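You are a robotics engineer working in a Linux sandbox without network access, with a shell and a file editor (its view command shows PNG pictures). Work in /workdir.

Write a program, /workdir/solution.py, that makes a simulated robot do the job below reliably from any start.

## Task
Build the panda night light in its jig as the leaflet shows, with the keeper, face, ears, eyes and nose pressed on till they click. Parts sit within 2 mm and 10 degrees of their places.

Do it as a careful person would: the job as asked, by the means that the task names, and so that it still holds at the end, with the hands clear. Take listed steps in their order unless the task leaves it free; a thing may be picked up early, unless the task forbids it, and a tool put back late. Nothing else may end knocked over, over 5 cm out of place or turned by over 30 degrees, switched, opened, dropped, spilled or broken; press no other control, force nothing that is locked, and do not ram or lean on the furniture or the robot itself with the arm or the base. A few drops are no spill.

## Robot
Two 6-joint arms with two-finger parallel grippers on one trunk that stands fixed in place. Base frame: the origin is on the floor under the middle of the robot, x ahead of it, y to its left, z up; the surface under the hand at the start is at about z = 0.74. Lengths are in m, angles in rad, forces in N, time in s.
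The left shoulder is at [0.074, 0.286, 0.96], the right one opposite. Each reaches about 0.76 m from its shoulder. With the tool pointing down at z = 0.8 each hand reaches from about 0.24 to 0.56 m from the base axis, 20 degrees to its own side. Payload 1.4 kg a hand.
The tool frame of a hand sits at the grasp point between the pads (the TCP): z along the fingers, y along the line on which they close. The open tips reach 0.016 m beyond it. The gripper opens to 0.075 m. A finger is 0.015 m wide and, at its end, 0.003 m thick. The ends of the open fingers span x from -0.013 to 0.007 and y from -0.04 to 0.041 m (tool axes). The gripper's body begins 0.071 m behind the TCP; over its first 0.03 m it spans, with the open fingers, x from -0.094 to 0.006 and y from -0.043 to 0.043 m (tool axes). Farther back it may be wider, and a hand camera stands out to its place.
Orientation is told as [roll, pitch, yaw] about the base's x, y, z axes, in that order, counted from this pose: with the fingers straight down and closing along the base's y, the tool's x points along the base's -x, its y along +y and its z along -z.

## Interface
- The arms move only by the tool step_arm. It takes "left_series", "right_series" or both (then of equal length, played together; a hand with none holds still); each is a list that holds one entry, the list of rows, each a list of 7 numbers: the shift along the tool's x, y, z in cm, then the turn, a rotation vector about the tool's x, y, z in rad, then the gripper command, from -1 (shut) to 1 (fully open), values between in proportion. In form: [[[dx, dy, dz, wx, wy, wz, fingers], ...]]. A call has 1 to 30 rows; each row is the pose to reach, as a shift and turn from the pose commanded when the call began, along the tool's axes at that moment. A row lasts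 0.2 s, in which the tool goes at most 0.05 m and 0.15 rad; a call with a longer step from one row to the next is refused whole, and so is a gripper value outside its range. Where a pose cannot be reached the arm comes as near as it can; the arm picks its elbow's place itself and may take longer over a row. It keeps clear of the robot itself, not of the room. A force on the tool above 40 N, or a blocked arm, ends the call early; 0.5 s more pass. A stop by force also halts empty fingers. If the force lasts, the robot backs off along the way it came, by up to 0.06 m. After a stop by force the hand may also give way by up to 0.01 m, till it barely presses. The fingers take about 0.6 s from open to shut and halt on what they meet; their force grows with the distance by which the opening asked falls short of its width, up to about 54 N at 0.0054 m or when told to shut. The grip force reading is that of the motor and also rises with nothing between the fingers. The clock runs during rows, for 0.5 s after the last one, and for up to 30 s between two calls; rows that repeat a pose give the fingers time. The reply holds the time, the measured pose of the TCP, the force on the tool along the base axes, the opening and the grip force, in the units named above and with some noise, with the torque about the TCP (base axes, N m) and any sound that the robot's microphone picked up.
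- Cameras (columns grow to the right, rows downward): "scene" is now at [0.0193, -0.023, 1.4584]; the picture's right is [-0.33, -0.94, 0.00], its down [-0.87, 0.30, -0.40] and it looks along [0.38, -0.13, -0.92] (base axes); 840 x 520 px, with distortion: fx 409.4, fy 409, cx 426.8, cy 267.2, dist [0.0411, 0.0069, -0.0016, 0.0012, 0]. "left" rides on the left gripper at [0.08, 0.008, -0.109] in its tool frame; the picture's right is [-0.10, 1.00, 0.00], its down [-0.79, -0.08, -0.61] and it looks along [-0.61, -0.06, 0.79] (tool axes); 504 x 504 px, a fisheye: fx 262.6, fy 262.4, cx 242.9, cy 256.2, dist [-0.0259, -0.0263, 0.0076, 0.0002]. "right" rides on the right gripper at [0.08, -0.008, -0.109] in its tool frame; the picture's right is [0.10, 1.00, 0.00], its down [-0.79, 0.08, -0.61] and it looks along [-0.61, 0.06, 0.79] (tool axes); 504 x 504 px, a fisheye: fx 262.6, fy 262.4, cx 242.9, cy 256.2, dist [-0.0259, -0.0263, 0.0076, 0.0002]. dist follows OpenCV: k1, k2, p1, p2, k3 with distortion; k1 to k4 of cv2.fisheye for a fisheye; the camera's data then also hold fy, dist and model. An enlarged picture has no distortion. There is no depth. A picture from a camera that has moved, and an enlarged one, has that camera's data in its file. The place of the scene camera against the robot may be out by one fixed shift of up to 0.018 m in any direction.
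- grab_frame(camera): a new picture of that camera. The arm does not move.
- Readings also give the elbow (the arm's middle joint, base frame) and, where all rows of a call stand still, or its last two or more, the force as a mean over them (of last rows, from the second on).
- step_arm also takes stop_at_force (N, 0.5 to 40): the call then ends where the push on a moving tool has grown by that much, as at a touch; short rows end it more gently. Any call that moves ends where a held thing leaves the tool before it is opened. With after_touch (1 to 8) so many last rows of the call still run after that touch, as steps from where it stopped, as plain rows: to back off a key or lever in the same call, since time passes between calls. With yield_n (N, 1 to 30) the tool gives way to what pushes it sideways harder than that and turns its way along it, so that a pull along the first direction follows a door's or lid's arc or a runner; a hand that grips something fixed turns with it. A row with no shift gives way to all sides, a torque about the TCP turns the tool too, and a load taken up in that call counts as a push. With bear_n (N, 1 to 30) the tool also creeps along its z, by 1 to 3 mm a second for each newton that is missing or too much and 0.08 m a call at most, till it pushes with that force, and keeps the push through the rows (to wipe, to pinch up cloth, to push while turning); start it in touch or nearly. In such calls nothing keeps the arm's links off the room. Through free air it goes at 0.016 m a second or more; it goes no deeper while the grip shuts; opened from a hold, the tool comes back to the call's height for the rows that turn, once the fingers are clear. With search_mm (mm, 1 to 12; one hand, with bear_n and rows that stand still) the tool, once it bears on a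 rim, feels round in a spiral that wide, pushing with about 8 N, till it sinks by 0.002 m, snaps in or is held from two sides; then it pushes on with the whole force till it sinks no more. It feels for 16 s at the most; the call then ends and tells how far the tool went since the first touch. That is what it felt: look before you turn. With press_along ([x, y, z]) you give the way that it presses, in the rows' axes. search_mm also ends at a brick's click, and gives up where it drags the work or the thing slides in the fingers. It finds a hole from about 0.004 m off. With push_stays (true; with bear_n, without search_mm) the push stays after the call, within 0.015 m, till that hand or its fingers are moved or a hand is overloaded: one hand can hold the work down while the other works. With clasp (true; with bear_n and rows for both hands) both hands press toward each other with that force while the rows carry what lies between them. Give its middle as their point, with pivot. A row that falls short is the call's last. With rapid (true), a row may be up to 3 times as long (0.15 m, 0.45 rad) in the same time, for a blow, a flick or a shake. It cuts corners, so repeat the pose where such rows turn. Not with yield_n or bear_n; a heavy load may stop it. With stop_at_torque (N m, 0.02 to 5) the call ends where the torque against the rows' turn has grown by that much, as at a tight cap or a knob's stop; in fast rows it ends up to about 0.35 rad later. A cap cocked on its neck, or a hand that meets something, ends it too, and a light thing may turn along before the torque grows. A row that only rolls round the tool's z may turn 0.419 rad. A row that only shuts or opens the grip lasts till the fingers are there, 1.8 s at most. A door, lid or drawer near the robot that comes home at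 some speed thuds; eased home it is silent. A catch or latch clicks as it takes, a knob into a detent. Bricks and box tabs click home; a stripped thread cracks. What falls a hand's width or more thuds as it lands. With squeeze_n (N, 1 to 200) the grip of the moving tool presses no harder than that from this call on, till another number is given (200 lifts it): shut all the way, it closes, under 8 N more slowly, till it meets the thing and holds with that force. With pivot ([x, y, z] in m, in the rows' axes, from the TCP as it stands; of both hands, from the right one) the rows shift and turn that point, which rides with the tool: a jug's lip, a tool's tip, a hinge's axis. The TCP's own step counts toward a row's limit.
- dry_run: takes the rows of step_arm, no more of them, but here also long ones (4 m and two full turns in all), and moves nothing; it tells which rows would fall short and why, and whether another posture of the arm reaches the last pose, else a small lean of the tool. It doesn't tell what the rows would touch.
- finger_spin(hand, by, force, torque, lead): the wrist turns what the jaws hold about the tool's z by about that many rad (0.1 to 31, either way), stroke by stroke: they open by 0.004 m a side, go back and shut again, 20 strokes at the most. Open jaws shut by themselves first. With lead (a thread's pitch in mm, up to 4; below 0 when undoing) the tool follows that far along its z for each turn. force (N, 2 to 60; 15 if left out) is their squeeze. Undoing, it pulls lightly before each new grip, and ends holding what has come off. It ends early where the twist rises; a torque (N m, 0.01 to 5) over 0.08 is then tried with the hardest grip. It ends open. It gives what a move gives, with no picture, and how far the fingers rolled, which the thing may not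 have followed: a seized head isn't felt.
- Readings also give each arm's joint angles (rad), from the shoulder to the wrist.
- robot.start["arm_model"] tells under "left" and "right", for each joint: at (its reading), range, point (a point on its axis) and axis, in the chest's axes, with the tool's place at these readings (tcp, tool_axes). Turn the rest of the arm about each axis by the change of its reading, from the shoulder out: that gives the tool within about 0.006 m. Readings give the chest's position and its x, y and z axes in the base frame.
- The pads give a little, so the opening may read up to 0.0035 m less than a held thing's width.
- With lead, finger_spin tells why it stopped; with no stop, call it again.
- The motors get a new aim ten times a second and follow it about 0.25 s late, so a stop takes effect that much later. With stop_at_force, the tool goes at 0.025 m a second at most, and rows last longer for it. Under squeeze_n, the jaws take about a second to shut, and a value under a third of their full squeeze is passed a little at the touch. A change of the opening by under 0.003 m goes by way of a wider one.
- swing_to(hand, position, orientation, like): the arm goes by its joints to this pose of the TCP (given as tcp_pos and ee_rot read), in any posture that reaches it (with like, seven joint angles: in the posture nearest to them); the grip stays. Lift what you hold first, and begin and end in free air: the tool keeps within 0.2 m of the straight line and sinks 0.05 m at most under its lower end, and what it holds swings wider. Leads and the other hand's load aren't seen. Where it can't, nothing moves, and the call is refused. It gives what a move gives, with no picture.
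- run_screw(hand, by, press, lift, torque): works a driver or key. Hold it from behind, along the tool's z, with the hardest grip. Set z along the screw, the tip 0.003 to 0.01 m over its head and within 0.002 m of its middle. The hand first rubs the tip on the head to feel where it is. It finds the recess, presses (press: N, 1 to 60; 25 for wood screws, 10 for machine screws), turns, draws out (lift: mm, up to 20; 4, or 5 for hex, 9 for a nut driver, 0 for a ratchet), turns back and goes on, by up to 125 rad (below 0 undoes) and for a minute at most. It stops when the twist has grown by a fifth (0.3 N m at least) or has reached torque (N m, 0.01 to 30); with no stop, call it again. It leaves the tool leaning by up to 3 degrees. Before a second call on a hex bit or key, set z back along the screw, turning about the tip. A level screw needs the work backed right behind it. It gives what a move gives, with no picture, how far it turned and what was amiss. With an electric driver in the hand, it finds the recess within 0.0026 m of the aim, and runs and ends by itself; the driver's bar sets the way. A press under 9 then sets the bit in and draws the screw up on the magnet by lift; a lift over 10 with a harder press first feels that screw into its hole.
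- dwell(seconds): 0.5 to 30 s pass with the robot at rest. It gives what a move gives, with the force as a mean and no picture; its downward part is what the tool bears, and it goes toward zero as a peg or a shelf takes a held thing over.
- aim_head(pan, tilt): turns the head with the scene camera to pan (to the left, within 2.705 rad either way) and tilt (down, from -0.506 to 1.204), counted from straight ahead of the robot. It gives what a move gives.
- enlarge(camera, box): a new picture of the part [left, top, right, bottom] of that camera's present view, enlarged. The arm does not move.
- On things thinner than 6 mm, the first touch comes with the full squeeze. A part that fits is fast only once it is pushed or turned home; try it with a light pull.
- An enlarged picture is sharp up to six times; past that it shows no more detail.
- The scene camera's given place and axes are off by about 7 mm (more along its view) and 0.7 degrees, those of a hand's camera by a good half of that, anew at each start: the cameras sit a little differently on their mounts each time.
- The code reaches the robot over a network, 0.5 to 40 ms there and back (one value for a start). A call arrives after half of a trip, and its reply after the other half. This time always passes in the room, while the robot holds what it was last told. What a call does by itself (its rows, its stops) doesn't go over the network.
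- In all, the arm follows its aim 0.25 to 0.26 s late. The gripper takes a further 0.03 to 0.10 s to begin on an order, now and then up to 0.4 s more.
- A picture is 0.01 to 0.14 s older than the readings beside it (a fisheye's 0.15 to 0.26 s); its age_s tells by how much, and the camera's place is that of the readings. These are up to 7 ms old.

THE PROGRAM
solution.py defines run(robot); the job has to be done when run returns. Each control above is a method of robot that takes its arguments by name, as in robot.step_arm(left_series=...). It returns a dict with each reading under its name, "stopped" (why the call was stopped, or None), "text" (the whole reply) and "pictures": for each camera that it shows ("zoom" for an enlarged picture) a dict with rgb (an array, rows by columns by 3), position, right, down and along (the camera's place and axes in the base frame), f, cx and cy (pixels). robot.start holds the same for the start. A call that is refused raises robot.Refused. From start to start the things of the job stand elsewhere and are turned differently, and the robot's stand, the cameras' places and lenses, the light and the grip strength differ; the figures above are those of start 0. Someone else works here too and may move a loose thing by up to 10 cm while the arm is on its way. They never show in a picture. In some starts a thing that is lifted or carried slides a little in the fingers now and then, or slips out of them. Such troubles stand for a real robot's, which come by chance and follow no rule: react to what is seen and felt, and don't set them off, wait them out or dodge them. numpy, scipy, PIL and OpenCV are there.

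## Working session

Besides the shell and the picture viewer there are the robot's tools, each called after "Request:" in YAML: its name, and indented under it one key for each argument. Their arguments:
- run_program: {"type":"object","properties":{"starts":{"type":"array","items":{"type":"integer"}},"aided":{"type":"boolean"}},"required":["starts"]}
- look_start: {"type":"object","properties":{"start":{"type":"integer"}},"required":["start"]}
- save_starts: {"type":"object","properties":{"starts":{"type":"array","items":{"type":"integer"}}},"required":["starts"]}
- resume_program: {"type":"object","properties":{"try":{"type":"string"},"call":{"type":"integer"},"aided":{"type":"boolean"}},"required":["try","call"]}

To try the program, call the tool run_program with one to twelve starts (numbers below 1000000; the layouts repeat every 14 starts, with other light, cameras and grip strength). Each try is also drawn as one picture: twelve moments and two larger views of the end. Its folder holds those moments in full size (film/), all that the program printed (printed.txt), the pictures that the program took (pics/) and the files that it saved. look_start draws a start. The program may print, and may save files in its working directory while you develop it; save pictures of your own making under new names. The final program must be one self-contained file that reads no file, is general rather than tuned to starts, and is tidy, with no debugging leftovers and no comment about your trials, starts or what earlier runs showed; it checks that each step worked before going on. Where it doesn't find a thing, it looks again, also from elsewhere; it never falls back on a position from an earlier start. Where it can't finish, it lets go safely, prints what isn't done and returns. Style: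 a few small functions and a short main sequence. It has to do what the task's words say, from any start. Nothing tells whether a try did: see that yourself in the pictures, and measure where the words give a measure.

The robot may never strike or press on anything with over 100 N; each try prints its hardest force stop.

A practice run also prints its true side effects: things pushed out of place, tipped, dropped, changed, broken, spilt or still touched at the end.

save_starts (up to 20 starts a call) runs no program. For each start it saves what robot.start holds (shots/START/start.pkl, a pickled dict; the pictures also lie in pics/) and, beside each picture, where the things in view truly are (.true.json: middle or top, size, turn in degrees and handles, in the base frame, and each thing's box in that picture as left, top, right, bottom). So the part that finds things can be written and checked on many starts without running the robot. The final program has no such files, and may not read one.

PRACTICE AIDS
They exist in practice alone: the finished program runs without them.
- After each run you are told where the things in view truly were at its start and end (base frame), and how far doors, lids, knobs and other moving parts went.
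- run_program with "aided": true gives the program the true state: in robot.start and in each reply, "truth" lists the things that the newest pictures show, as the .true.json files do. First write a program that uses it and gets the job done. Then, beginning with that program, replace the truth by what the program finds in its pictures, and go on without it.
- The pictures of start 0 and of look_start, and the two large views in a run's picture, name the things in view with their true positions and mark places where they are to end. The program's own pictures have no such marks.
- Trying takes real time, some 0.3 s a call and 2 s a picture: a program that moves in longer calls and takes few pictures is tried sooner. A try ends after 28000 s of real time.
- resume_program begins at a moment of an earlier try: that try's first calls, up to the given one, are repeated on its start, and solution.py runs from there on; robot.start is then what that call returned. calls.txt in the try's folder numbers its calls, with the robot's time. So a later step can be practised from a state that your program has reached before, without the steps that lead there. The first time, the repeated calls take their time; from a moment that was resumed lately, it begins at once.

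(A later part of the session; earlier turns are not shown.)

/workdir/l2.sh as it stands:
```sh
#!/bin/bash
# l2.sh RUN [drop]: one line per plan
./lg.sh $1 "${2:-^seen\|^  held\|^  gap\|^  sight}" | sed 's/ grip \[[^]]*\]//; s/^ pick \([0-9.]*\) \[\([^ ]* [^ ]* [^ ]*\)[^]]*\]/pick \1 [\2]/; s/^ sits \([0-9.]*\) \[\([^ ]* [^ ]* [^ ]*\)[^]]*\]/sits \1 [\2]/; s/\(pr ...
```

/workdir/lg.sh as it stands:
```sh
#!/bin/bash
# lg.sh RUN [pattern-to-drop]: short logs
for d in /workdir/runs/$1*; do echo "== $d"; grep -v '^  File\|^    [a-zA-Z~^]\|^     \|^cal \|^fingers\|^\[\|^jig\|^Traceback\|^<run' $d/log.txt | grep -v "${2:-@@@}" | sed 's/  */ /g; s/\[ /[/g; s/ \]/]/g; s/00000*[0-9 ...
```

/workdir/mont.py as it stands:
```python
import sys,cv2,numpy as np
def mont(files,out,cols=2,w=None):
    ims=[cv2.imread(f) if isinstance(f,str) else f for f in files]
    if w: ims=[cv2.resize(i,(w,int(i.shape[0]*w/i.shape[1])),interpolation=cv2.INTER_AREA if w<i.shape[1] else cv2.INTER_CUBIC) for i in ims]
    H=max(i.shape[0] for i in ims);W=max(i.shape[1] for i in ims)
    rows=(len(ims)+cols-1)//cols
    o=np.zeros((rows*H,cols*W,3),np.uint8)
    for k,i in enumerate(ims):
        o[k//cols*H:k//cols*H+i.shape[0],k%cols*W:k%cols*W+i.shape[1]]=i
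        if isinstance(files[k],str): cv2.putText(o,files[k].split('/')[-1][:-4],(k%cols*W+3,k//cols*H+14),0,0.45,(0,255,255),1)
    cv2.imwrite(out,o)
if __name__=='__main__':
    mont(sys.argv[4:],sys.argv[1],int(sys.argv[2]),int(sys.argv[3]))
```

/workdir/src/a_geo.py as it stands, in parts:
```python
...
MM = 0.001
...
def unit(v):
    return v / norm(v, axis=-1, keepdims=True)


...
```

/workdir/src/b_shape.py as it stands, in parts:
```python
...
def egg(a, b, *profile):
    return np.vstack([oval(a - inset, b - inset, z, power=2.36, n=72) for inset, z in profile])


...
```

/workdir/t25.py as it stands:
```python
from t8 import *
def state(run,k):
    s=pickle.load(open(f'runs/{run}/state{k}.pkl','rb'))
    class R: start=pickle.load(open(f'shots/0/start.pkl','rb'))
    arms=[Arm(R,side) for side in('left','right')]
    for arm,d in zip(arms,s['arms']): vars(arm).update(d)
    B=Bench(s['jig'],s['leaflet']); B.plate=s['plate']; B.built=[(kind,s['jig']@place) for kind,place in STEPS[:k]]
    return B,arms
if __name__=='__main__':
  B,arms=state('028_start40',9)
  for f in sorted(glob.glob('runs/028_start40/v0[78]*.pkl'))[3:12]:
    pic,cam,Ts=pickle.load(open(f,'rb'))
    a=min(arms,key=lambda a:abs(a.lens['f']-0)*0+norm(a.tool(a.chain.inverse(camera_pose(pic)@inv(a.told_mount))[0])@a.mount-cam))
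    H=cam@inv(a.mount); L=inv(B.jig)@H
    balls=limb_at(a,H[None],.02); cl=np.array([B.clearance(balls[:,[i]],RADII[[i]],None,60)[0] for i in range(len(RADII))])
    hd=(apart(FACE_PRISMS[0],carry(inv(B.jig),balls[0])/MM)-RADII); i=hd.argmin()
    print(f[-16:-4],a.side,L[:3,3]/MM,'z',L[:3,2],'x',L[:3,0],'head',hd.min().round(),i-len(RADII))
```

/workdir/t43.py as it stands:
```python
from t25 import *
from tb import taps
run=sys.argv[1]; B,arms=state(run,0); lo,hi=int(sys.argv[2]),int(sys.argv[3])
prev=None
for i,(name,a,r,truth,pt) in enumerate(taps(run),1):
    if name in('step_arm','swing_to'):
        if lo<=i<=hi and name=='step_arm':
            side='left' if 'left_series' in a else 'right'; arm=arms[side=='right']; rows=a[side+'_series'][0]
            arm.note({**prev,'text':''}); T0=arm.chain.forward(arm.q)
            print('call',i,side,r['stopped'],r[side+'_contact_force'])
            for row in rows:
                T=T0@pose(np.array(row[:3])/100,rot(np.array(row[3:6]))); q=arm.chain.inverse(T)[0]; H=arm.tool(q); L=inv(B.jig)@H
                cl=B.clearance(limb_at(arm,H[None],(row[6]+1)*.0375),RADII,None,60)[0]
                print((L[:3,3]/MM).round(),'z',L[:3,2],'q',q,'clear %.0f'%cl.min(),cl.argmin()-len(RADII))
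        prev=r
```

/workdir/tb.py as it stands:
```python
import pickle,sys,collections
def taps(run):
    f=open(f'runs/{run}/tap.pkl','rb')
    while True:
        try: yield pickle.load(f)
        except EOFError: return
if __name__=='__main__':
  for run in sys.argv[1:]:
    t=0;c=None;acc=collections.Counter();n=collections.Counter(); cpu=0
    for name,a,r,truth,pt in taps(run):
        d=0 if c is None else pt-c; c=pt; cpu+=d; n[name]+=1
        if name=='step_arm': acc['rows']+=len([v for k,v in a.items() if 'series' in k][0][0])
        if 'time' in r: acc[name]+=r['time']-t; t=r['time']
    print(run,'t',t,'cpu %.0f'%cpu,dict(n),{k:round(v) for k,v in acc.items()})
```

```bash
cd /workdir && R=runs/037_start53; python3 mont.py m.png 3 600 $R/v030_sight.jpg $R/v031_sight.jpg $R/v032_sight.jpg $R/v033_sight.jpg $R/v034_lost.jpg $R/v040_sight.jpg; python3 t43.py 037_start53 250 250 | cut -c1-110; ./l2.sh 037_start48 | cut -c1-330; ./l2.sh 037_start52 | cut -c1-330
```

```text
call 250 left None [-0.4, -0.4, 8.1]
[32. 30. 56.] z [ 0.62  0.37 -0.69] q [0.54 0.97 1.11 0.64 2.23 0.96] clear 27 -89
[33. 28. 72.] z [ 0.62  0.38 -0.68] q [0.55 0.95 1.09 0.67 2.25 0.97] clear 43 -90
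[34. 27. 87.] z [ 0.63  0.39 -0.67] q [0.55 0.93 1.07 0.71 2.27 0.99] clear 58 -90
[ 34.  26. 103.] z [ 0.64  0.39 -0.66] q [0.56 0.91 1.04 0.74 2.28 1.01] clear 60 -90
[ 34.  26. 103.] z [ 0.64  0.39 -0.66] q [0.56 0.91 1.04 0.74 2.28 1.01] clear 60 -90
[ 34.  26. 103.] z [ 0.64  0.39 -0.66] q [0.56 0.91 1.04 0.74 2.28 1.01] clear 60 -90
[33. 28. 88.] z [ 0.63  0.39 -0.67] q [0.55 0.93 1.06 0.72 2.27 1.  ] clear 59 -90
[31. 30. 74.] z [ 0.61  0.39 -0.69] q [0.55 0.95 1.07 0.71 2.26 0.99] clear 45 -89
[28. 33. 59.] z [ 0.6   0.39 -0.7 ] q [0.54 0.97 1.08 0.69 2.25 0.99] clear 30 -89
[29. 34. 55.] z [ 0.6   0.39 -0.7 ] q [0.54 0.98 1.09 0.68 2.24 0.98] clear 26 -89
[29. 35. 51.] z [ 0.59  0.39 -0.7 ] q [0.54 0.98 1.09 0.67 2.24 0.98] clear 22 -89
[29. 35. 48.] z [ 0.59  0.39 -0.7 ] q [0.54 0.98 1.1  0.67 2.24 0.98] clear 19 -89
[29. 35. 46.] z [ 0.59  0.39 -0.7 ] q [0.54 0.99 1.1  0.66 2.24 0.97] clear 16 -89
[29. 35. 43.] z [ 0.59  0.39 -0.7 ] q [0.54 0.99 1.11 0.65 2.24 0.97] clear 14 -89
[29. 35. 41.] z [ 0.59  0.39 -0.7 ] q [0.54 1.   1.11 0.64 2.23 0.97] clear 12 -89
[29. 35. 39.] z [ 0.59  0.39 -0.7 ] q [0.54 1.   1.11 0.64 2.23 0.97] clear 10 -89
[29. 35. 37.] z [ 0.59  0.39 -0.7 ] q [0.54 1.   1.12 0.63 2.23 0.97] clear 8 -89
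[29. 35. 36.] z [ 0.59  0.39 -0.7 ] q [0.54 1.   1.12 0.63 2.23 0.97] clear 7 -89
[29. 35. 35.] z [ 0.59  0.39 -0.7 ] q [0.54 1.   1.12 0.63 2.23 0.97] clear 6 -89
[29. 35. 34.] z [ 0.59  0.39 -0.7 ] q [0.54 1.   1.12 0.62 2.23 0.97] clear 5 -89
[29. 35. 34.] z [ 0.59  0.39 -0.7 ] q [0.54 1.   1.12 0.62 2.23 0.97] clear 5 -89
[29. 35. 34.] z [ 0.59  0.39 -0.7 ] q [0.54 1.   1.12 0.62 2.23 0.97] clear 5 -89
[29. 35. 33.] z [ 0.59  0.39 -0.7 ] q [0.54 1.01 1.12 0.62 2.23 0.97] clear 4 -89
[29. 36. 32.] z [ 0.59  0.39 -0.7 ] q [0.54 1.01 1.12 0.62 2.23 0.97] clear 3 -89
[29. 36. 31.] z [ 0.59  0.39 -0.7 ] q [0.54 1.01 1.13 0.61 2.23 0.97] clear 2 -89
[29. 36. 30.] z [ 0.59  0.39 -0.7 ] q [0.54 1.01 1.13 0.61 2.23 0.97] clear 1 -89
== /workdir/runs/037_start48;inspect blade 0.74 [9.03 130.56 -0.84] tilt 0
PLAN blade 3.6 left seat [14.98 15.] 0.0058 0 t 143.4;pick 0.68 [-0.98 3.56 1.73] 0.0108;left [-0.96 -0.14 -0.52];PECK 0 depth -0.3 -0.3;press 8.5;PECK 1 depth 12.2 19.4 shift [-1.17 -0.05 0.87];sits 0.69 [-0.05 -0.24 -0.48];DONE blade 0 214.3;inspect blade 0.79 [8.28 94.28 -0.7] tilt 0
PLAN blade 3.4 left seat [15.01 15.] 0.0058 0 t 229.7;pick 0.76 [0.26 1.91 1.42] 0.0218;left [0.43 0.83 0.53];PECK 0 depth -0.1 -0.1;PECK 1 depth 0.6 0.6 shift [-0.77 0.55 0.61];press 9.0;PECK 2 depth 13.1 19.1 shift [0.07 -0.22 0.57];sits 0.73 [0.36 0.32 -0.26];DONE blade 0 322.7;inspect keeper 0.8 [78.5 44.9 -30.66] tilt 0
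PLAN keeper 14.3 left mat [22.63 7.5] 0.0258 30 t 346.2;pick 0.75 [-0.99 -0.36 0.38] 0.0308;left [-0.86 0.87 0.13];inspect keeper 0.95 [-29.44 180.37 -19.08] tilt 0
PLAN keeper 3.5 left seat [14.93 15.] 0.017 0 t 438.3;pick 0.95 [1.39 0.91 -0.82] 0.024;left [-0.4 0.59 0.26];snap;press 10.0;PECK 0 depth 8.4 10.7;DONE keeper 1 505.8;inspect circuit board 1.06 [-73.23 128.34 -12.62] tilt 0
PLAN circuit board 1.2 left seat [0.27 0.26] 0.0131 0 t 522.5;pick 1.0 [2.84 2.3 0.92] 0.0251;left [-1.11 0.33 -0.06];press 7.0;PECK 0 depth -0.2 0.8;press 7.5;PECK 1 depth 5.9 7.4 shift [1.81 2.9 1.05];sits 0.96 [0.02 -0.24 -0.08];DONE circuit board 0 607.3;inspect face 0.85 [60.49 -153.89 -21.43] tilt 22
PLAN face 15.9 right seat [29.78 30.] 0.06 0 t 623.3;pick 1.05 [-2.81 2.03 -1.25] 0.065;left [0.95 0.83 -0.12];snap;press 10.0;PECK 0 depth 3.3 6.6;DONE face 1 681.0;inspect ear 0.85 [-80.51 -4.7 -14.63] tilt 0
PLAN ear 2.6 left seat [7.48 7.5] 0.022 0 t 693.0;pick 0.96 [-4.07 0.63 0.55] 0.038;left [0.3 -1.19 -0.];PECK 0 depth 2.6 2.6 shift [0.29 0.76 -1.71];PECK 1 depth -5.6 -5.6 shift [0.4 0.65 -2.25];PECK 2 depth 5.5 5.5 shift [1.14 -0.12 3.21];PECK 3 depth 1.9 1.9 shift [1.97 -0.4 -1.96];PECK 4 depth 1.1 1.1 shift [2.05 -0.5 -1.84]
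PLAN ear 7.4 left seat [15.08 15.] 0.022 0 t 872.5;pick 0.87 [1.06 1.89 1.03] 0.038;left [0.12 1.32 1.3];PECK 0 depth -6.1 -6.1 shift [0.84 0.19 -0.85];PECK 1 depth -5.8 -5.8 shift [-1.65 0.81 2.45];PECK 2 depth -2.9 -2.9 shift [-0.51 0.1 2.47];PECK 3 depth -2.9 -2.9 shift [-1.56 -0.18 2.47];PECK 4 depth -2.8 -2.8 shift [-2.2 -0
PLAN ear 5.1 left seat [25.89 7.5] 0.022 0 t 1149.5;pick 0.98 [-2.53 2.79 1.97] 0.031;left [-0.37 -0.9 0.19];PECK 0 depth 0.1 0.1 shift [0.1 0.3 -0.76];snap;PECK 1 depth 4.8 4.8 shift [1.4 1.11 -2.28];DONE ear 1 1234.8;inspect ear 0.76 [-116.47 -269.33 -20.91] tilt 180
PLAN ear 28.4 right mat [45.13 37.5] 0.022 97 t 1246.3;pick 0.78 [-0.75 -1.71 0.55] 0.0255;left [1.01 0.81 -0.18];inspect ear 0.85 [-106.11 18.05 -9.33] tilt 90
PLAN ear 12.9 right mat [30.06 27.] 0.022 33 t 1331.1;pick 1.03 [0.35 -2.13 -0.08] 0.028;left [-0.31 -0.8 0.07];inspect ear 0.72 [21.47 -134.06 -14.44] tilt 33
PLAN ear 3.4 right seat [25.65 7.5] 0.022 0 t 1433.5;pick 0.88 [0. 0.8 -0.21] 0.038;left [0.87 -0.93 0.24];PECK 0 depth 0.2 0.2 shift [-0.13 0.31 0.85];PECK 1 depth -0.1 -0.1 shift [1.15 -0.08 0.86];PECK 2 depth 0.4 0.4 shift [0.73 1.18 0.94];PECK 3 depth 0.4 0.4 shift [0.44 2.09 0.91];PECK 4 depth 0.4 0.4 shift [1.02 2.25 0.87]
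PLAN eye 5.1 right seat [14.89 15.] 0.016 0 t 1693.8;pick 0.94 [-0.31 1.5 -0.53] 0.023;left [0.02 0.24 0.37];press 6.0;PECK 0 depth 0.1 1.2 shift [0.28 -0.08 0.9];snap;PECK 1 depth 5.8 5.8 shift [-1.17 0.81 1.24];DONE eye 1 1789.9;inspect eye 0.97 [-67.31 56.4 -14.06] tilt 0
PLAN eye 2.0 right seat [0.27 0.26] 0.016 0 t 1796.8;pick 1.05 [-1.11 0.43 -0.07] 0.032;left [-0.53 -1.11 -0.83];snap;PECK 0 depth 5.5 5.5 shift [0.32 -0.57 -1.14];DONE eye 1 1907.4;inspect nose 0.82 [-154.74 -162.48 -25.86] tilt 0
PLAN nose 1.9 right seat [0.28 0.26] 0.012 0 t 1913.3;pick 0.82 [-3.73 -0.52 -0.47] 0.021;left [-0.84 -0.02 -0.04];snap;press 6.0;PECK 0 depth 5.1 6.6 shift [1.07 -0.53 1.89];DONE nose 1 2030.8;
== /workdir/runs/037_start52;inspect blade 0.75 [7.53 96.59 -1.33] tilt 0
PLAN blade 2.1 left seat [7.51 7.5] 0.0058 0 t 144.2;pick 0.82 [-0.22 1.81 1.3] 0.0108;left [0.25 0.19 -0.82];PECK 0 depth -0.4 -0.4;PECK 1 depth 0.2 0.2 shift [-1.28 0.64 0.78];PECK 2 depth 0.0 0.0 shift [-1.77 1.02 0.63];PECK 3 depth 0.1 0.1 shift [-2.21 1.38 0.57];press 10.0;PECK 4 depth 11.9 19.3 shift [-1.73 1.14 0.47];sits
PLAN blade 3.5 left seat [15.01 15.] 0.0058 0 t 274.4;pick 0.73 [-0.29 3.65 0.86] 0.0108;left [-0.44 -0.37 0.41];PECK 0 depth -0.2 -0.2;PECK 1 depth 0.1 0.1 shift [-0.55 0.26 0.46];PECK 2 depth 0.0 0.0 shift [-0.63 0.59 0.38];press 9.5;PECK 3 depth 13.6 19.5 shift [-0.4 -0.08 0.46];sits 0.75 [-0.06 -0.36 -0.18];DONE blade 0 373.
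PLAN keeper 3.6 right seat [14.84 15.] 0.017 0 t 391.4;pick 0.93 [0.18 -3.78 0.23] 0.024;left [-1.21 -0.71 -0.78];snap;press 10.0;PECK 0 depth -0.5 9.0;DONE keeper 1 448.7;inspect circuit board 1.04 [-75.12 127.99 -11.57] tilt 0
PLAN circuit board 1.1 left seat [0.47 0.26] 0.0131 0 t 463.9;pick 1.01 [1.33 4.13 -0.25] 0.0291;left [-0. -0.37 0.29];press 7.0;PECK 0 depth 0.1 1.7;press 7.5;PECK 1 depth -0.1 1.4 shift [-1.93 -0.92 -0.39];press 8.0;PECK 2 depth 5.4 7.4 shift [-1.11 -1.91 -0.14];sits 1.04 [-0.14 -0.12 0.48];DONE circuit board 0 558.4;inspect f
PLAN face 1.6 left seat [14.7 15.] 0.06 0 t 576.6;pick 0.99 [3.45 3.64 0.1] 0.065;left [0.34 -0.67 0.23];snap;PECK 0 depth 3.4 3.4;DONE face 1 631.1;inspect ear 0.95 [-13.68 -178.54 -14.29] tilt 0
PLAN ear 7.5 right seat [22.42 22.5] 0.022 0 t 644.1;pick 0.92 [-3.18 -1.81 -0.07] 0.038;left [-0.32 -0.46 -0.81];PECK 0 depth -5.7 -5.7 shift [0.03 0.03 -0.03];PECK 1 depth -7.4 -7.4 shift [-3.51 -3.15 1.9];PECK 2 depth -7.5 -7.5 shift [-2.1 -2.69 1.95];PECK 3 depth -7.5 -7.5 shift [-1.15 -2.04 1.96];PECK 4 depth -4.5 -4.5 shif
PLAN ear 8.6 right mat [4.46 4.51] 0.022 33 t 904.6;pick 0.8 [0.21 -0.79 -0.3] 0.028;left [0.51 -0.36 0.47];inspect ear 0.97 [-103.74 38.17 -14.23] tilt 33
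PLAN ear 1.5 left seat [18.97 15.] 0.022 0 t 983.0;pick 0.86 [0.92 2.6 0.43] 0.028;left [-0.69 -1.65 0.29];PECK 0 depth 4.5 4.5 shift [0.07 0.03 -0.07];sits 0.97 [1.14 -0.19 0.69];thumb left [0.11 -0.25 -0.96] [-1.06 -2.04 1. 0.25 0.56 -1.82];snap;left [-1.3 0.35 -4.66];DONE ear 1 1102.9;inspect ear 0.92 [-83.49 -161.89 -14.2] t
PLAN ear 3.4 right seat [25.44 7.5] 0.022 0 t 1115.5;pick 0.95 [0.62 -1.23 0.26] 0.038;left [-0.91 0.86 -0.01];PECK 0 depth 4.5 4.5 shift [0.04 -0.11 -0.28];sits 0.96 [0.44 -0.45 0.55];thumb right [0.18 0.31 -0.93] [-3.05 -0.68 0.02 -0.16 -0.13 -2.05];snap;left [-0.93 -0.15 -5.38];DONE ear 1 1241.4;inspect eye 1.04 [-158.82 -123
PLAN eye 2.0 left seat [0.27 0.26] 0.016 0 t 1213.9;pick 1.03 [2.51 1.28 1.07] 0.025;left [0.05 0.67 0.51];press 6.0;PECK 0 depth 0.9 2.4 shift [0.17 0.22 -0.46];snap;PECK 1 depth 5.4 5.4 shift [-0.57 3.08 -0.96];DONE eye 1 1373.8;inspect eye 0.49 [-0.25 -215.01 -14.64] tilt 44;inspect eye 0.37 [-1.91 -228.72 -8.6] tilt 121;insp
PLAN eye 3.9 left seat [15.01 15.] 0.016 0 t 1475.7;pick 1.02 [-2.34 0.32 -0.11] 0.023;left [0.81 -0.51 -1.28];press 6.0;PECK 0 depth 0.7 2.9 shift [-0.05 -0.05 0.2];press 6.5;PECK 1 depth 4.6 6.9 shift [-0.49 3.53 -0.16];sits 1.11 [0.57 -0.52 0.64];thumb right [-0.03 0.13 -0.99] [-1.87 1.07 0.28 -0.14 0.22 -0.35];snap;left [0.7
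PLAN nose 3.6 right seat [7.58 7.5] 0.012 0 t 1619.0;pick 0.87 [-0.34 -1.93 -0.2] 0.024;left [0.33 0.01 0.6];TROUBLE the nose is askew in the fingers;sits 0.0 [-3.06 -3.05 -0.04];inspect nose 0.92 [29.5 -129.92 -14.07] tilt 90
PLAN nose 27.9 right mat [0.27 0.26] 0.012 90 t 1739.2;pick 0.85 [-2.11 -0.17 -0.48] 0.019;left [-0.15 -0.16 0.73];inspect nose 0.76 [-99.68 37.27 -13.93] tilt 90
PLAN nose 21.5 right mat [37.43 52.5] 0.012 0 t 1828.1;pick 0.86 [4.51 -3.45 0.51] 0.0155;left [-1.08 -0.51 0.89];inspect nose 0.97 [-32.17 178.35 -14.34] tilt 0
PLAN nose 1.7 left seat [0.26 0.26] 0.012 0 t 1935.7;pick 0.91 [-2.49 4.24 -0.4] 0.028;left [0.07 -0.99 -0.7];TROUBLE the nose is askew in the fingers;sits 0.0 [-3.05 -3.25 0.02];inspect nose 0.0 [-105.58 26.65 -14.03] tilt 0;inspect nose 0.86 [-107.3 -23.2 -14.02] tilt 90
PLAN nose 26.4 right mat [0.28 0.26] 0.012 90 t 1930.5;pick 0.89 [-1.36 0.6 0.11] 0.019;left [0.26 0.85 -0.71];inspect nose 0.75 [-8.4 -167.58 -13.85] tilt 90
PLAN nose 19.0 right mat [52.29 37.5] 0.012 0 t 2137.3;pick 0.89 [0.07 -1.18 0.53] 0.017;left [-0.08 0.9 0.44];inspect nose 0.98 [31.11 -142.06 -13.86] tilt 0
PLAN nose 1.7 right seat [0.3 0.26] 0.012 0 t 2221.1;pick 0.86 [-0.54 0.83 -0.11] 0.028;left [-1.29 -0.25 -0.07];snap;PECK 0 depth 5.4 5.4 shift [-0.08 0.07 -0.18];DONE nose 1 2310.9;
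```

View /workdir/m.png

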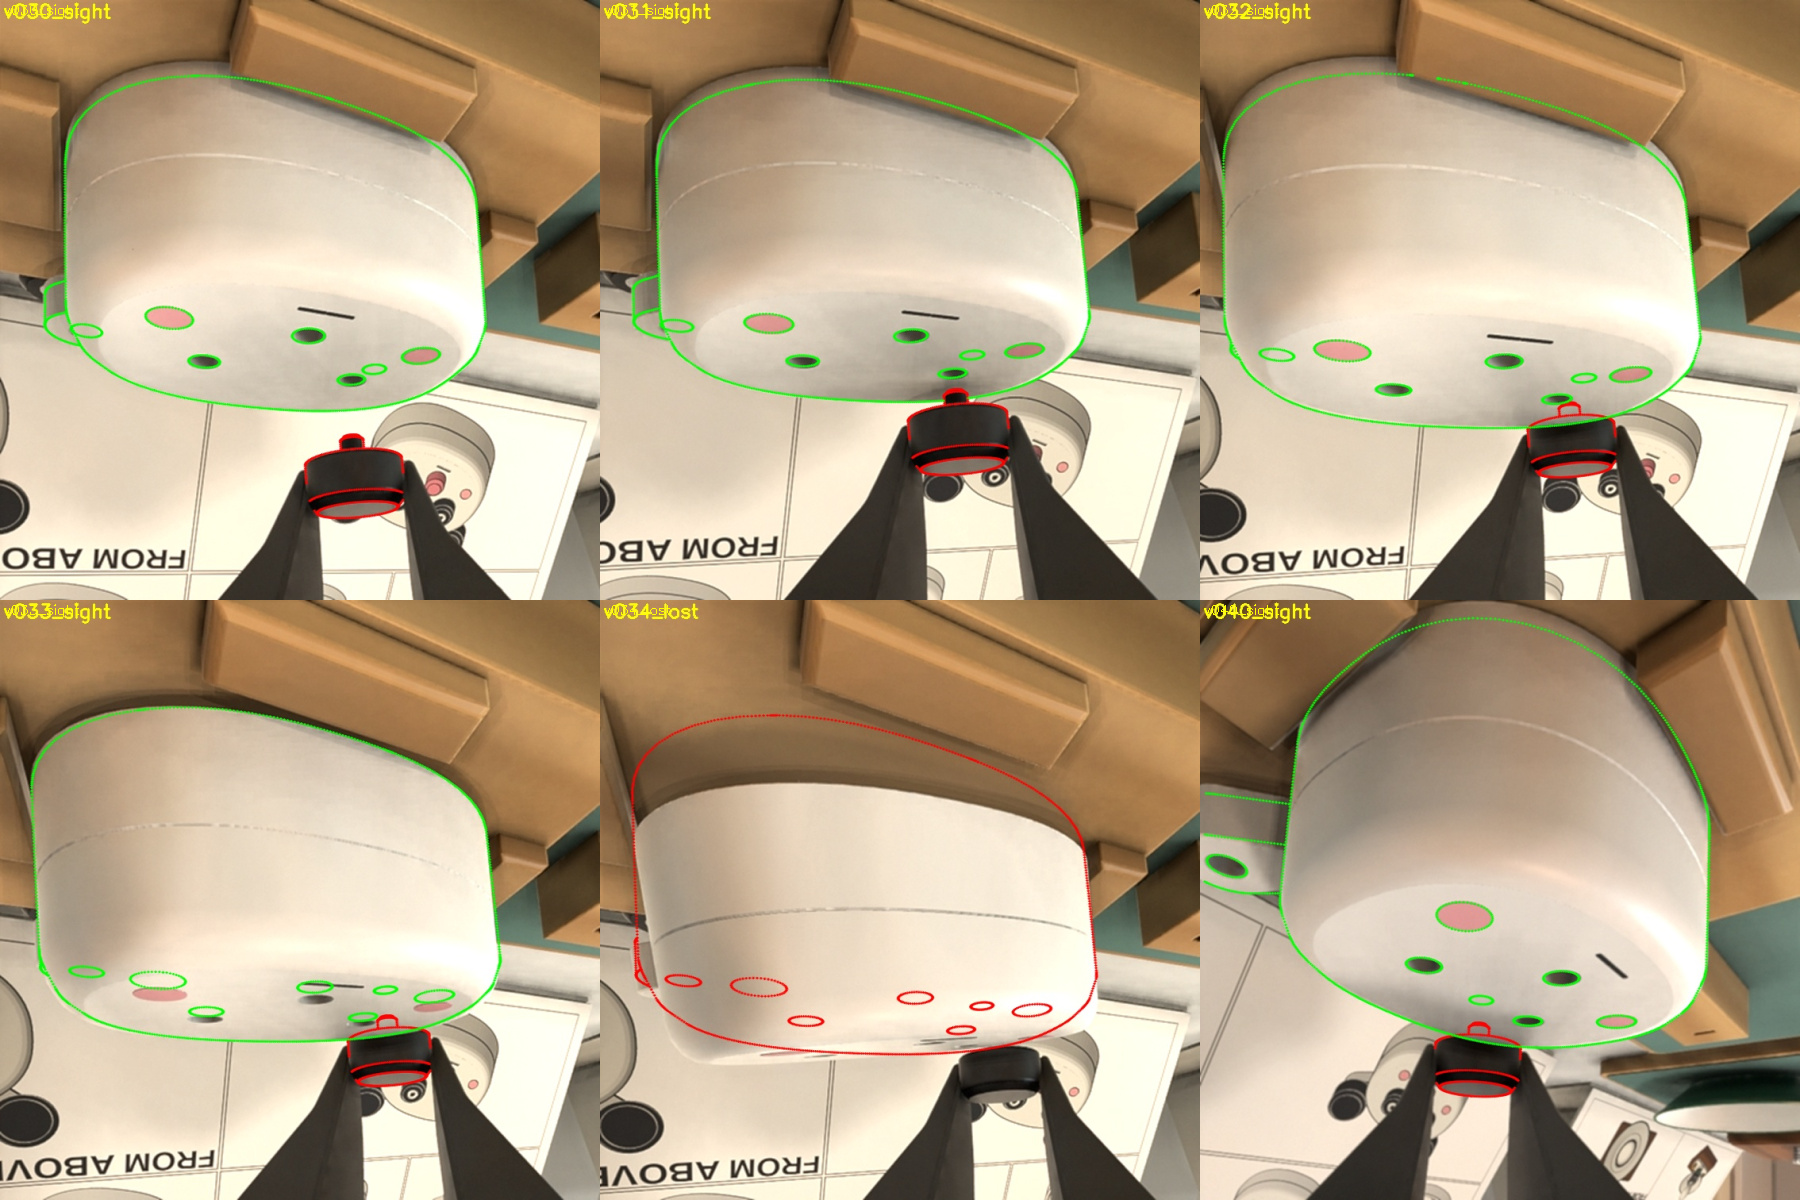

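```bash
cd /workdir && for r in 48 52; do awk '/DONE face/{f=1} /PLAN eye/{f=0} f' runs/037_start$r/log.txt | grep -v '^seen\|held\|gap\|pick\|  left\|inspect' | sed 's/sight \[[^]]*\]//; s/  */ /g' | cut -c1-120 | head -64; done
```

```text
DONE face 1 681.0
PLAN ear 2.6 left seat lean [7.48 7.5 ] grip [ 1.43 -0. 19.31] 0.022 endtilt 0 t 693.0
 seat [ 0.11 -1.58 1.78 1.29 -0.67 -0.08] part [-0.79 0.28 11.3 -1.36 0.96 -0.02]
 seat [ 1.08 -0.68 2.26 0.43 0.6 -0.53] part [-1.68 0.99 4.14 1.86 -1.35 0.49]
 seat [-0.18 1.32 2.56 0.7 -0.27 1.3 ] part [-0.96 -1.13 10.15 -1.55 0.65 -1.53]
 PECK 0 depth 2.6 2.6 shift [ 0.29 0.76 -1.71]
 seat [ 1.52 1.83 1.39 -3.41 5.41 0.95] part [ 0.15 0.94 3.55 5.28 -6.39 0.36]
 PECK 1 depth -5.6 -5.6 shift [ 0.4 0.65 -2.25]
 seat [ 0.63 -0.43 2.93 0.72 -0.29 -0.08] part [-1.83 0.13 10.45 -1.13 0.48 1.01]
 PECK 2 depth 5.5 5.5 shift [ 1.14 -0.12 3.21]
 seat [ 1.48 0.99 2.9 0.51 -0.24 0.17] part [-1.24 1.15 3.87 1.89 -0.38 0.99]
 PECK 3 depth 1.9 1.9 shift [ 1.97 -0.4 -1.96]
 seat [ 1.28 0.63 1.91 -2.1 3.72 0.42] part [-0.06 0.34 3.99 4.54 -4.48 0.62]
 seat [0.43 0.39 2.98 0.93 1.15 0.21] part [-0.23 0.16 9.99 0.44 -0.91 1.12]
 PECK 4 depth 1.1 1.1 shift [ 2.05 -0.5 -1.84]
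 seat [0.84 0.24 3.51 0.9 1.07 0.19] part [ 0.87 0.02 3.46 0.36 -0.11 0.01]
 PECK 5 depth 4.0 4.0 shift [ 1.89 0.17 -2.34]
 seat [ 0.22 -1.18 3.52 0.82 1.07 -0.11] part [ 1.35 1.08 -0.3 0.83 -0.3 0.38]
 sits 0.91 [ 2. -1.42 1.06 -0.04 3.16 0.18]
PLAN ear 7.4 left seat lean [15.08 15. ] grip [ 3.13 0. 17.2 ] 0.022 endtilt 0 t 872.5
 seat [ 0.73 -0.03 1.08 -0.01 -0.23 0.6 ] part [ 0.29 -0.94 11.41 0.64 -0.84 -0.5 ]
 seat [ 0.53 -0.72 2.28 -0.03 -0.3 0.61] part [-0.18 0.72 5.03 0.27 0.14 0.02]
 seat [-0.65 -2.01 1.75 -0.22 -0.01 0.2 ] part [ 1.26 1.29 11.32 -0.09 -0.01 -0.09]
 PECK 0 depth -6.1 -6.1 shift [ 0.84 0.19 -0.85]
 seat [ 1.73 -3.34 4.29 -0.52 -0.44 0.19] part [ 0.64 -1.19 12.99 -0.13 0.22 -0.05]
 PECK 1 depth -5.8 -5.8 shift [-1.65 0.81 2.45]
 seat [-0.39 -1.75 2.55 -0.22 -0.18 0.15] part [-4.47 0.77 14.41 0.3 0.5 0.08]
 PECK 2 depth -2.9 -2.9 shift [-0.51 0.1 2.47]
 seat [ 0.35 -1.05 2.32 -0.29 -0.04 0.19] part [-0.48 0.04 11.44 -0.03 0.38 0.13]
 PECK 3 depth -2.9 -2.9 shift [-1.56 -0.18 2.47]
 seat [-0.24 -1.66 2.48 -0.26 -0.06 0.18] part [-1.96 -0.12 11.35 -0.07 0.32 0.19]
 seat [-1.32 -1.85 1.5 -0.07 -0.18 0.89] part [-1.91 -0.46 15.36 -0.23 0.69 -0.61]
 PECK 4 depth -2.8 -2.8 shift [-2.2 -0.45 2.46]
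 seat [-0.95 -1.6 2.26 -0.2 -0.02 0.88] part [-1.49 0.16 11.36 0.21 -0.3 0.12]
 PECK 5 depth -5.8 -5.8 shift [-2.36 -0.75 2.42]
 seat [ 0.23 -0.94 2.35 0.32 0.19 0.11] part [-3.9 0.11 14.11 -0.45 -0.26 1.02]
 PECK 6 depth -5.7 -5.7 shift [-1.58 -1.1 2.43]
 seat [-2.13 -0.97 2.29 -0.28 0.04 2.22] part [-1.99 -2.3 14.3 0.06 -0.25 -1.25]
 PECK 7 depth -2.7 -2.7 shift [-2.62 -0.29 2.42]
 seat [-2.05 -0.66 2.44 -0.23 -0.02 2.24] part [-0.47 -0.69 11.09 -0.22 0.04 -1.27]
 seat [-1.21 -2.06 0.9 -0.29 1.45 0.28] part [-2.79 0.61 15.55 -0.23 -1.61 0.77]
 PECK 8 depth -5.9 -5.9 shift [-2.95 -0.01 2.43]
 seat [-1.94 -0.66 2.31 -0.21 -0.05 2.35] part [-3.66 -0.09 13.96 0.08 1.6 -2.11]
 PECK 9 depth -6.0 -6.0 shift [-2.17 -0.24 2.48]
 seat [-1.68 -0.54 2.52 -0.23 -0.06 2.27] part [-5. 0.62 13.94 0.18 1.99 -1.87]
 PECK 10 depth -3.1 -3.1 shift [-1. -0.95 2.5 ]
 seat [-1.11 -1.75 2.1 -0.38 1.1 0.5 ] part [-0.79 -0.94 11.27 -0.09 0.59 -0.43]
 PECK 11 depth -5.9 -5.9 shift [-1.42 -0.6 2.49]
 seat [-1.57 -1.92 1.29 -1.1 1.77 0.86] part [-4.48 -0.48 15.3 0.81 0.46 -0.64]
 seat [-0.99 -2.06 2.01 0.45 0.08 0.24] part [-2.3 -1.17 14.53 -0.8 1.8 0.03]
 PECK 12 depth 4.5 4.5 shift [-1.28 -0.85 2.5 ]
 seat [-1.9 -0.38 2.52 -0.23 0.03 2.48] part [ 2.14 -1.21 4.05 0.55 -0.03 -2.25]
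 PECK 13 depth -6.2 -6.2 shift [-0.33 0.27 -1.7 ]
 seat [-2.16 -1.1 1.87 -0.7 0.82 2.05] part [ 0.36 -1.2 11.83 1.09 -0.81 -1.8 ]
TROUBLE the ear does not go in
 sits 0.0 [-2.16 2.69 -0.54 -1.38 -0.85 -0.07]
PLAN ear 5.1 left seat lean [25.89 7.5 ] grip [ 1.43 0. 19.31] 0.022 endtilt 0 t 1149.5
 seat [ 1.44 -0.01 1.59 -0.05 0.98 0.03] part [-2.38 -0.24 11.89 0.98 -0.57 -0.15]
 seat [ 1.42 0.22 1.98 -0.44 1.5 0.33] part [-2.52 -0.5 5.17 0.19 0.21 -0.39]
 seat [-0.11 0.44 1.12 -0.97 2.17 1.04] part [-1.92 0.12 12.19 1.15 -1.67 -1.08]
 PECK 0 depth 0.1 0.1 shift [ 0.1 0.3 -0.76]
 seat [-0.08 -0.3 3.74 0.79 1.28 0.74] part [-1.07 -0.06 3.53 -1.86 1.14 0.1 ]
 text 1231.5 heard: snap
 PECK 1 depth 4.8 4.8 shift [ 1.4 1.11 -2.28]
DONE face 1 631.1
PLAN ear 7.5 right seat lean [22.42 22.5 ] grip [ 2.87 0. 17.34] 0.022 endtilt 0 t 644.1
 seat [ 0.71 -1.69 -0.06 0.24 0.34 -0.9 ] part [-1.17 2.3 14.06 -0.27 0.08 0.93]
 seat [ 0.58 -1.3 0.39 0.09 0.42 -0.83] part [-0.41 -0.24 5.97 0.57 -0.19 0.03]
 seat [ 0.1 -2.24 0.17 0.23 -0.18 -0.19] part [-0.29 2.36 12.63 -0.15 0.3 0.19]
 PECK 0 depth -5.7 -5.7 shift [ 0.03 0.03 -0.03]
 seat [ 0.87 -1.31 0.78 0.18 -0.24 -0.39] part [ 2.26 1.73 9.44 0.99 -0.98 0.3 ]
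 PECK 1 depth -7.4 -7.4 shift [-3.51 -3.15 1.9 ]
 seat [ 1.44 -1.1 0.47 -0.65 0.95 -0.45] part [-4.64 -3.03 16.38 1.42 -1.49 0.33]
 PECK 2 depth -7.5 -7.5 shift [-2.1 -2.69 1.95]
 seat [ 1.77 -1.19 -0.01 -1.05 1.74 -0.57] part [-3.74 -3.3 16.5 1.4 -1.81 0.35]
 PECK 3 depth -7.5 -7.5 shift [-1.15 -2.04 1.96]
 seat [ 1.55 -0.9 -0.02 -1.1 1.69 -0.67] part [-3.86 -3.34 16.46 1.43 -1.92 0.51]
 seat [ 1.37 -2.23 0.05 0.21 0.34 -1.1 ] part [-2.6 -2.64 15.88 -0.33 -0.28 1.18]
 PECK 4 depth -4.5 -4.5 shift [-0.45 -1.71 1.96]
 seat [ 1.94 -0.98 0.06 -1.41 2.71 -0.85] part [-0.61 -2.11 13.53 1.63 -2.34 -0.44]
 PECK 5 depth -4.5 -4.5 shift [-0.9 -1.37 1.97]
 seat [ 1.83 -0.67 -0.31 -2.17 3.63 -0.94] part [-0.06 -1.5 13.86 2.45 -4.16 -0.28]
 PECK 6 depth -7.4 -7.4 shift [-2.02 -1.7 1.95]
 seat [ 1.88 -1.46 1.23 -1.66 1.64 -1.94] part [-2.35 -1.39 15.44 2.33 -1.92 0.76]
 PECK 7 depth -7.2 -7.2 shift [-2.51 -2.77 1.93]
 seat [ 2.08 -1.08 -0.18 -1.73 2.69 -1.47] part [-2.29 -2.44 16.59 1.96 -2.55 0.25]
 seat [ 1.96 -2.28 0.07 0. 0.15 -1.65] part [-2.92 -1.99 15.6 -0.18 0.53 0.39]
 PECK 8 depth -7.2 -7.2 shift [-1.72 -1.93 1.96]
 seat [ 1.6 -0.55 0.3 -0.98 1.57 -1.62] part [-3.27 -2.57 16.26 1.12 -1.69 -0.18]
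 PECK 9 depth -7.2 -7.2 shift [-1.06 -1.66 1.95]
 seat [ 1.95 -1.36 1.55 -0.9 0.46 -2.12] part [-1.7 -1.55 14.85 1.13 -0.46 0.4 ]
 PECK 10 depth -4.2 -4.2 shift [-1.58 -2.27 1.94]
 seat [ 2.3 -0.01 0.86 -3.59 3.67 0.19] part [ 2.42 -1.18 12.52 4.24 -4.3 -1.95]
 PECK 11 depth -7.7 -7.7 shift [-3.77 -2.48 1.9 ]
 seat [ 2.05 -0.21 1.53 -2.63 1.59 0.26] part [-1.77 -3.69 15.38 3.39 -2.35 -1.99]
 seat [ 2.21 -2.61 -0.05 0.14 -0.14 -1.96] part [-5.92 -3.09 15.59 -0.16 0.41 0.35]
 PECK 12 depth -7.6 -7.6 shift [-4.95 -2.6 1.89]
 lost 0.24379963832492604 0.23801177993590655
TROUBLE the work is not to be seen in the jig
 sits 0.03 [-3.38 1.11 -2.26 -1.01 -2.52 -0.11]
PLAN ear 8.6 right mat lean [4.46 4.51] grip [-1.35 -0. 13.95] 0.022 endtilt 33 t 904.6
PLAN ear 1.5 left seat lean [18.97 15. ] grip [ 3.13 0. 17.2 ] 0.022 endtilt 0 t 983.0
 seat [ 1.52 2.32 0.69 0.6 0.58 -2.12] part [-1.66 -3.45 12.02 -0.68 -1.03 2.15]
 seat [ 1.43 1.58 1.94 0.46 0.41 -2.13] part [-0.9 -1.4 5.92 -0.31 0.51 -0.04]
 seat [ 0.77 2.22 0.34 0.22 0.4 -1.03] part [-2.02 -2.62 12.77 0.01 -0.24 1.02]
 PECK 0 depth 4.5 4.5 shift [ 0.07 0.03 -0.07]
 seat [ 0.44 1.16 1.81 0.4 0.28 -1.37] part [ 0.9 -0.44 0.57 -0.38 0.03 0.23]
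 sits 0.97 [ 1.14 -0.19 0.69 -0.71 -1.75 -0.16]
 thumb left [ 0.11 -0.25 -0.96] [-1.06 -2.04 1. 0.25 0.56 -1.82]
 text 1100.8 heard: snap
DONE ear 1 1102.9
PLAN ear 3.4 right seat lean [25.44 7.5 ] grip [ 1.43 0. 19.31] 0.022 endtilt 0 t 1115.5
 seat [-2.41 0.68 0.24 0.04 0.1 -1.48] part [ 2.75 -0.67 13.05 -2.85 -0.35 1.38]
 seat [-1.76 0.24 1.2 -1.36 -0.24 -1.47] part [ 1.09 -1.29 5.69 1.01 0.24 -0.16]
 seat [-0.95 -2.35 0.69 -0.44 0.13 -1.73] part [ 1.86 1.63 11.43 -0.09 -0.41 1.85]
 PECK 0 depth 4.5 4.5 shift [ 0.04 -0.11 -0.28]
 seat [-1.74 -2.68 1.28 -0.39 0.26 -2.25] part [ 0.31 -0.53 1. 0.49 0.08 0.56]
 sits 0.96 [ 0.44 -0.45 0.55 0.07 2.62 0.14]
 thumb right [ 0.18 0.31 -0.93] [-3.05 -0.68 0.02 -0.16 -0.13 -2.05]
 text 1239.4 heard: snap
DONE ear 1 1241.4
```

```bash
cd /workdir && R=runs/037_start52; ls $R | grep jpg | sed -n 28,40p | tr '\n' ' '; R2=runs/037_start48; ls $R2 | grep jpg | sed -n 30,50p | tr '\n' ' '; python3 - <<'E'
from t25 import *
e=egg(30,38,(0,0))/MM; t=np.linspace(0,2*np.pi,2000); r=(abs(np.cos(t))**2.36+abs(np.sin(t))**2.36)**(-1/2.36); P=np.c_[30*r*np.cos(t),38*r*np.sin(t)]
d=norm(P-[33.3,34.5],axis=1); print(d.min(),P[d.argmin()], unit(np.array([33.3,34.5])-P[d.argmin()]))
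E
```

```text
v028_sight.jpg v029_sight.jpg v030_sits.jpg v031_inspect.jpg v032_pick.jpg v033_sight.jpg v034_inspect.jpg v035_pick.jpg v036_sight.jpg v037_sight.jpg v038_sight.jpg v039_sight.jpg v040_sight.jpg v030_inspect.jpg v031_pick.jpg v032_sight.jpg v033_sight.jpg v034_sight.jpg v035_sight.jpg v036_sight.jpg v037_sight.jpg v038_sight.jpg v039_sight.jpg v040_sight.jpg v041_sight.jpg v042_sits.jpg v043_inspect.jpg v044_pick.jpg v045_sight.jpg v046_sight.jpg v047_sight.jpg v048_sight.jpg v049_sight.jpg v050_sight.jpg 12.453385786331818 [23.18 27.25] [0.81 0.58]
```

```bash
cd /workdir && R=runs/037_start52; R2=runs/037_start48; python3 mont.py m.png 3 560 $R/v037_sight.jpg $R/v038_sight.jpg $R/v039_sight.jpg $R2/v041_sight.jpg $R2/v042_sits.jpg $R2/v050_sight.jpg
```

```text
(no output)
```

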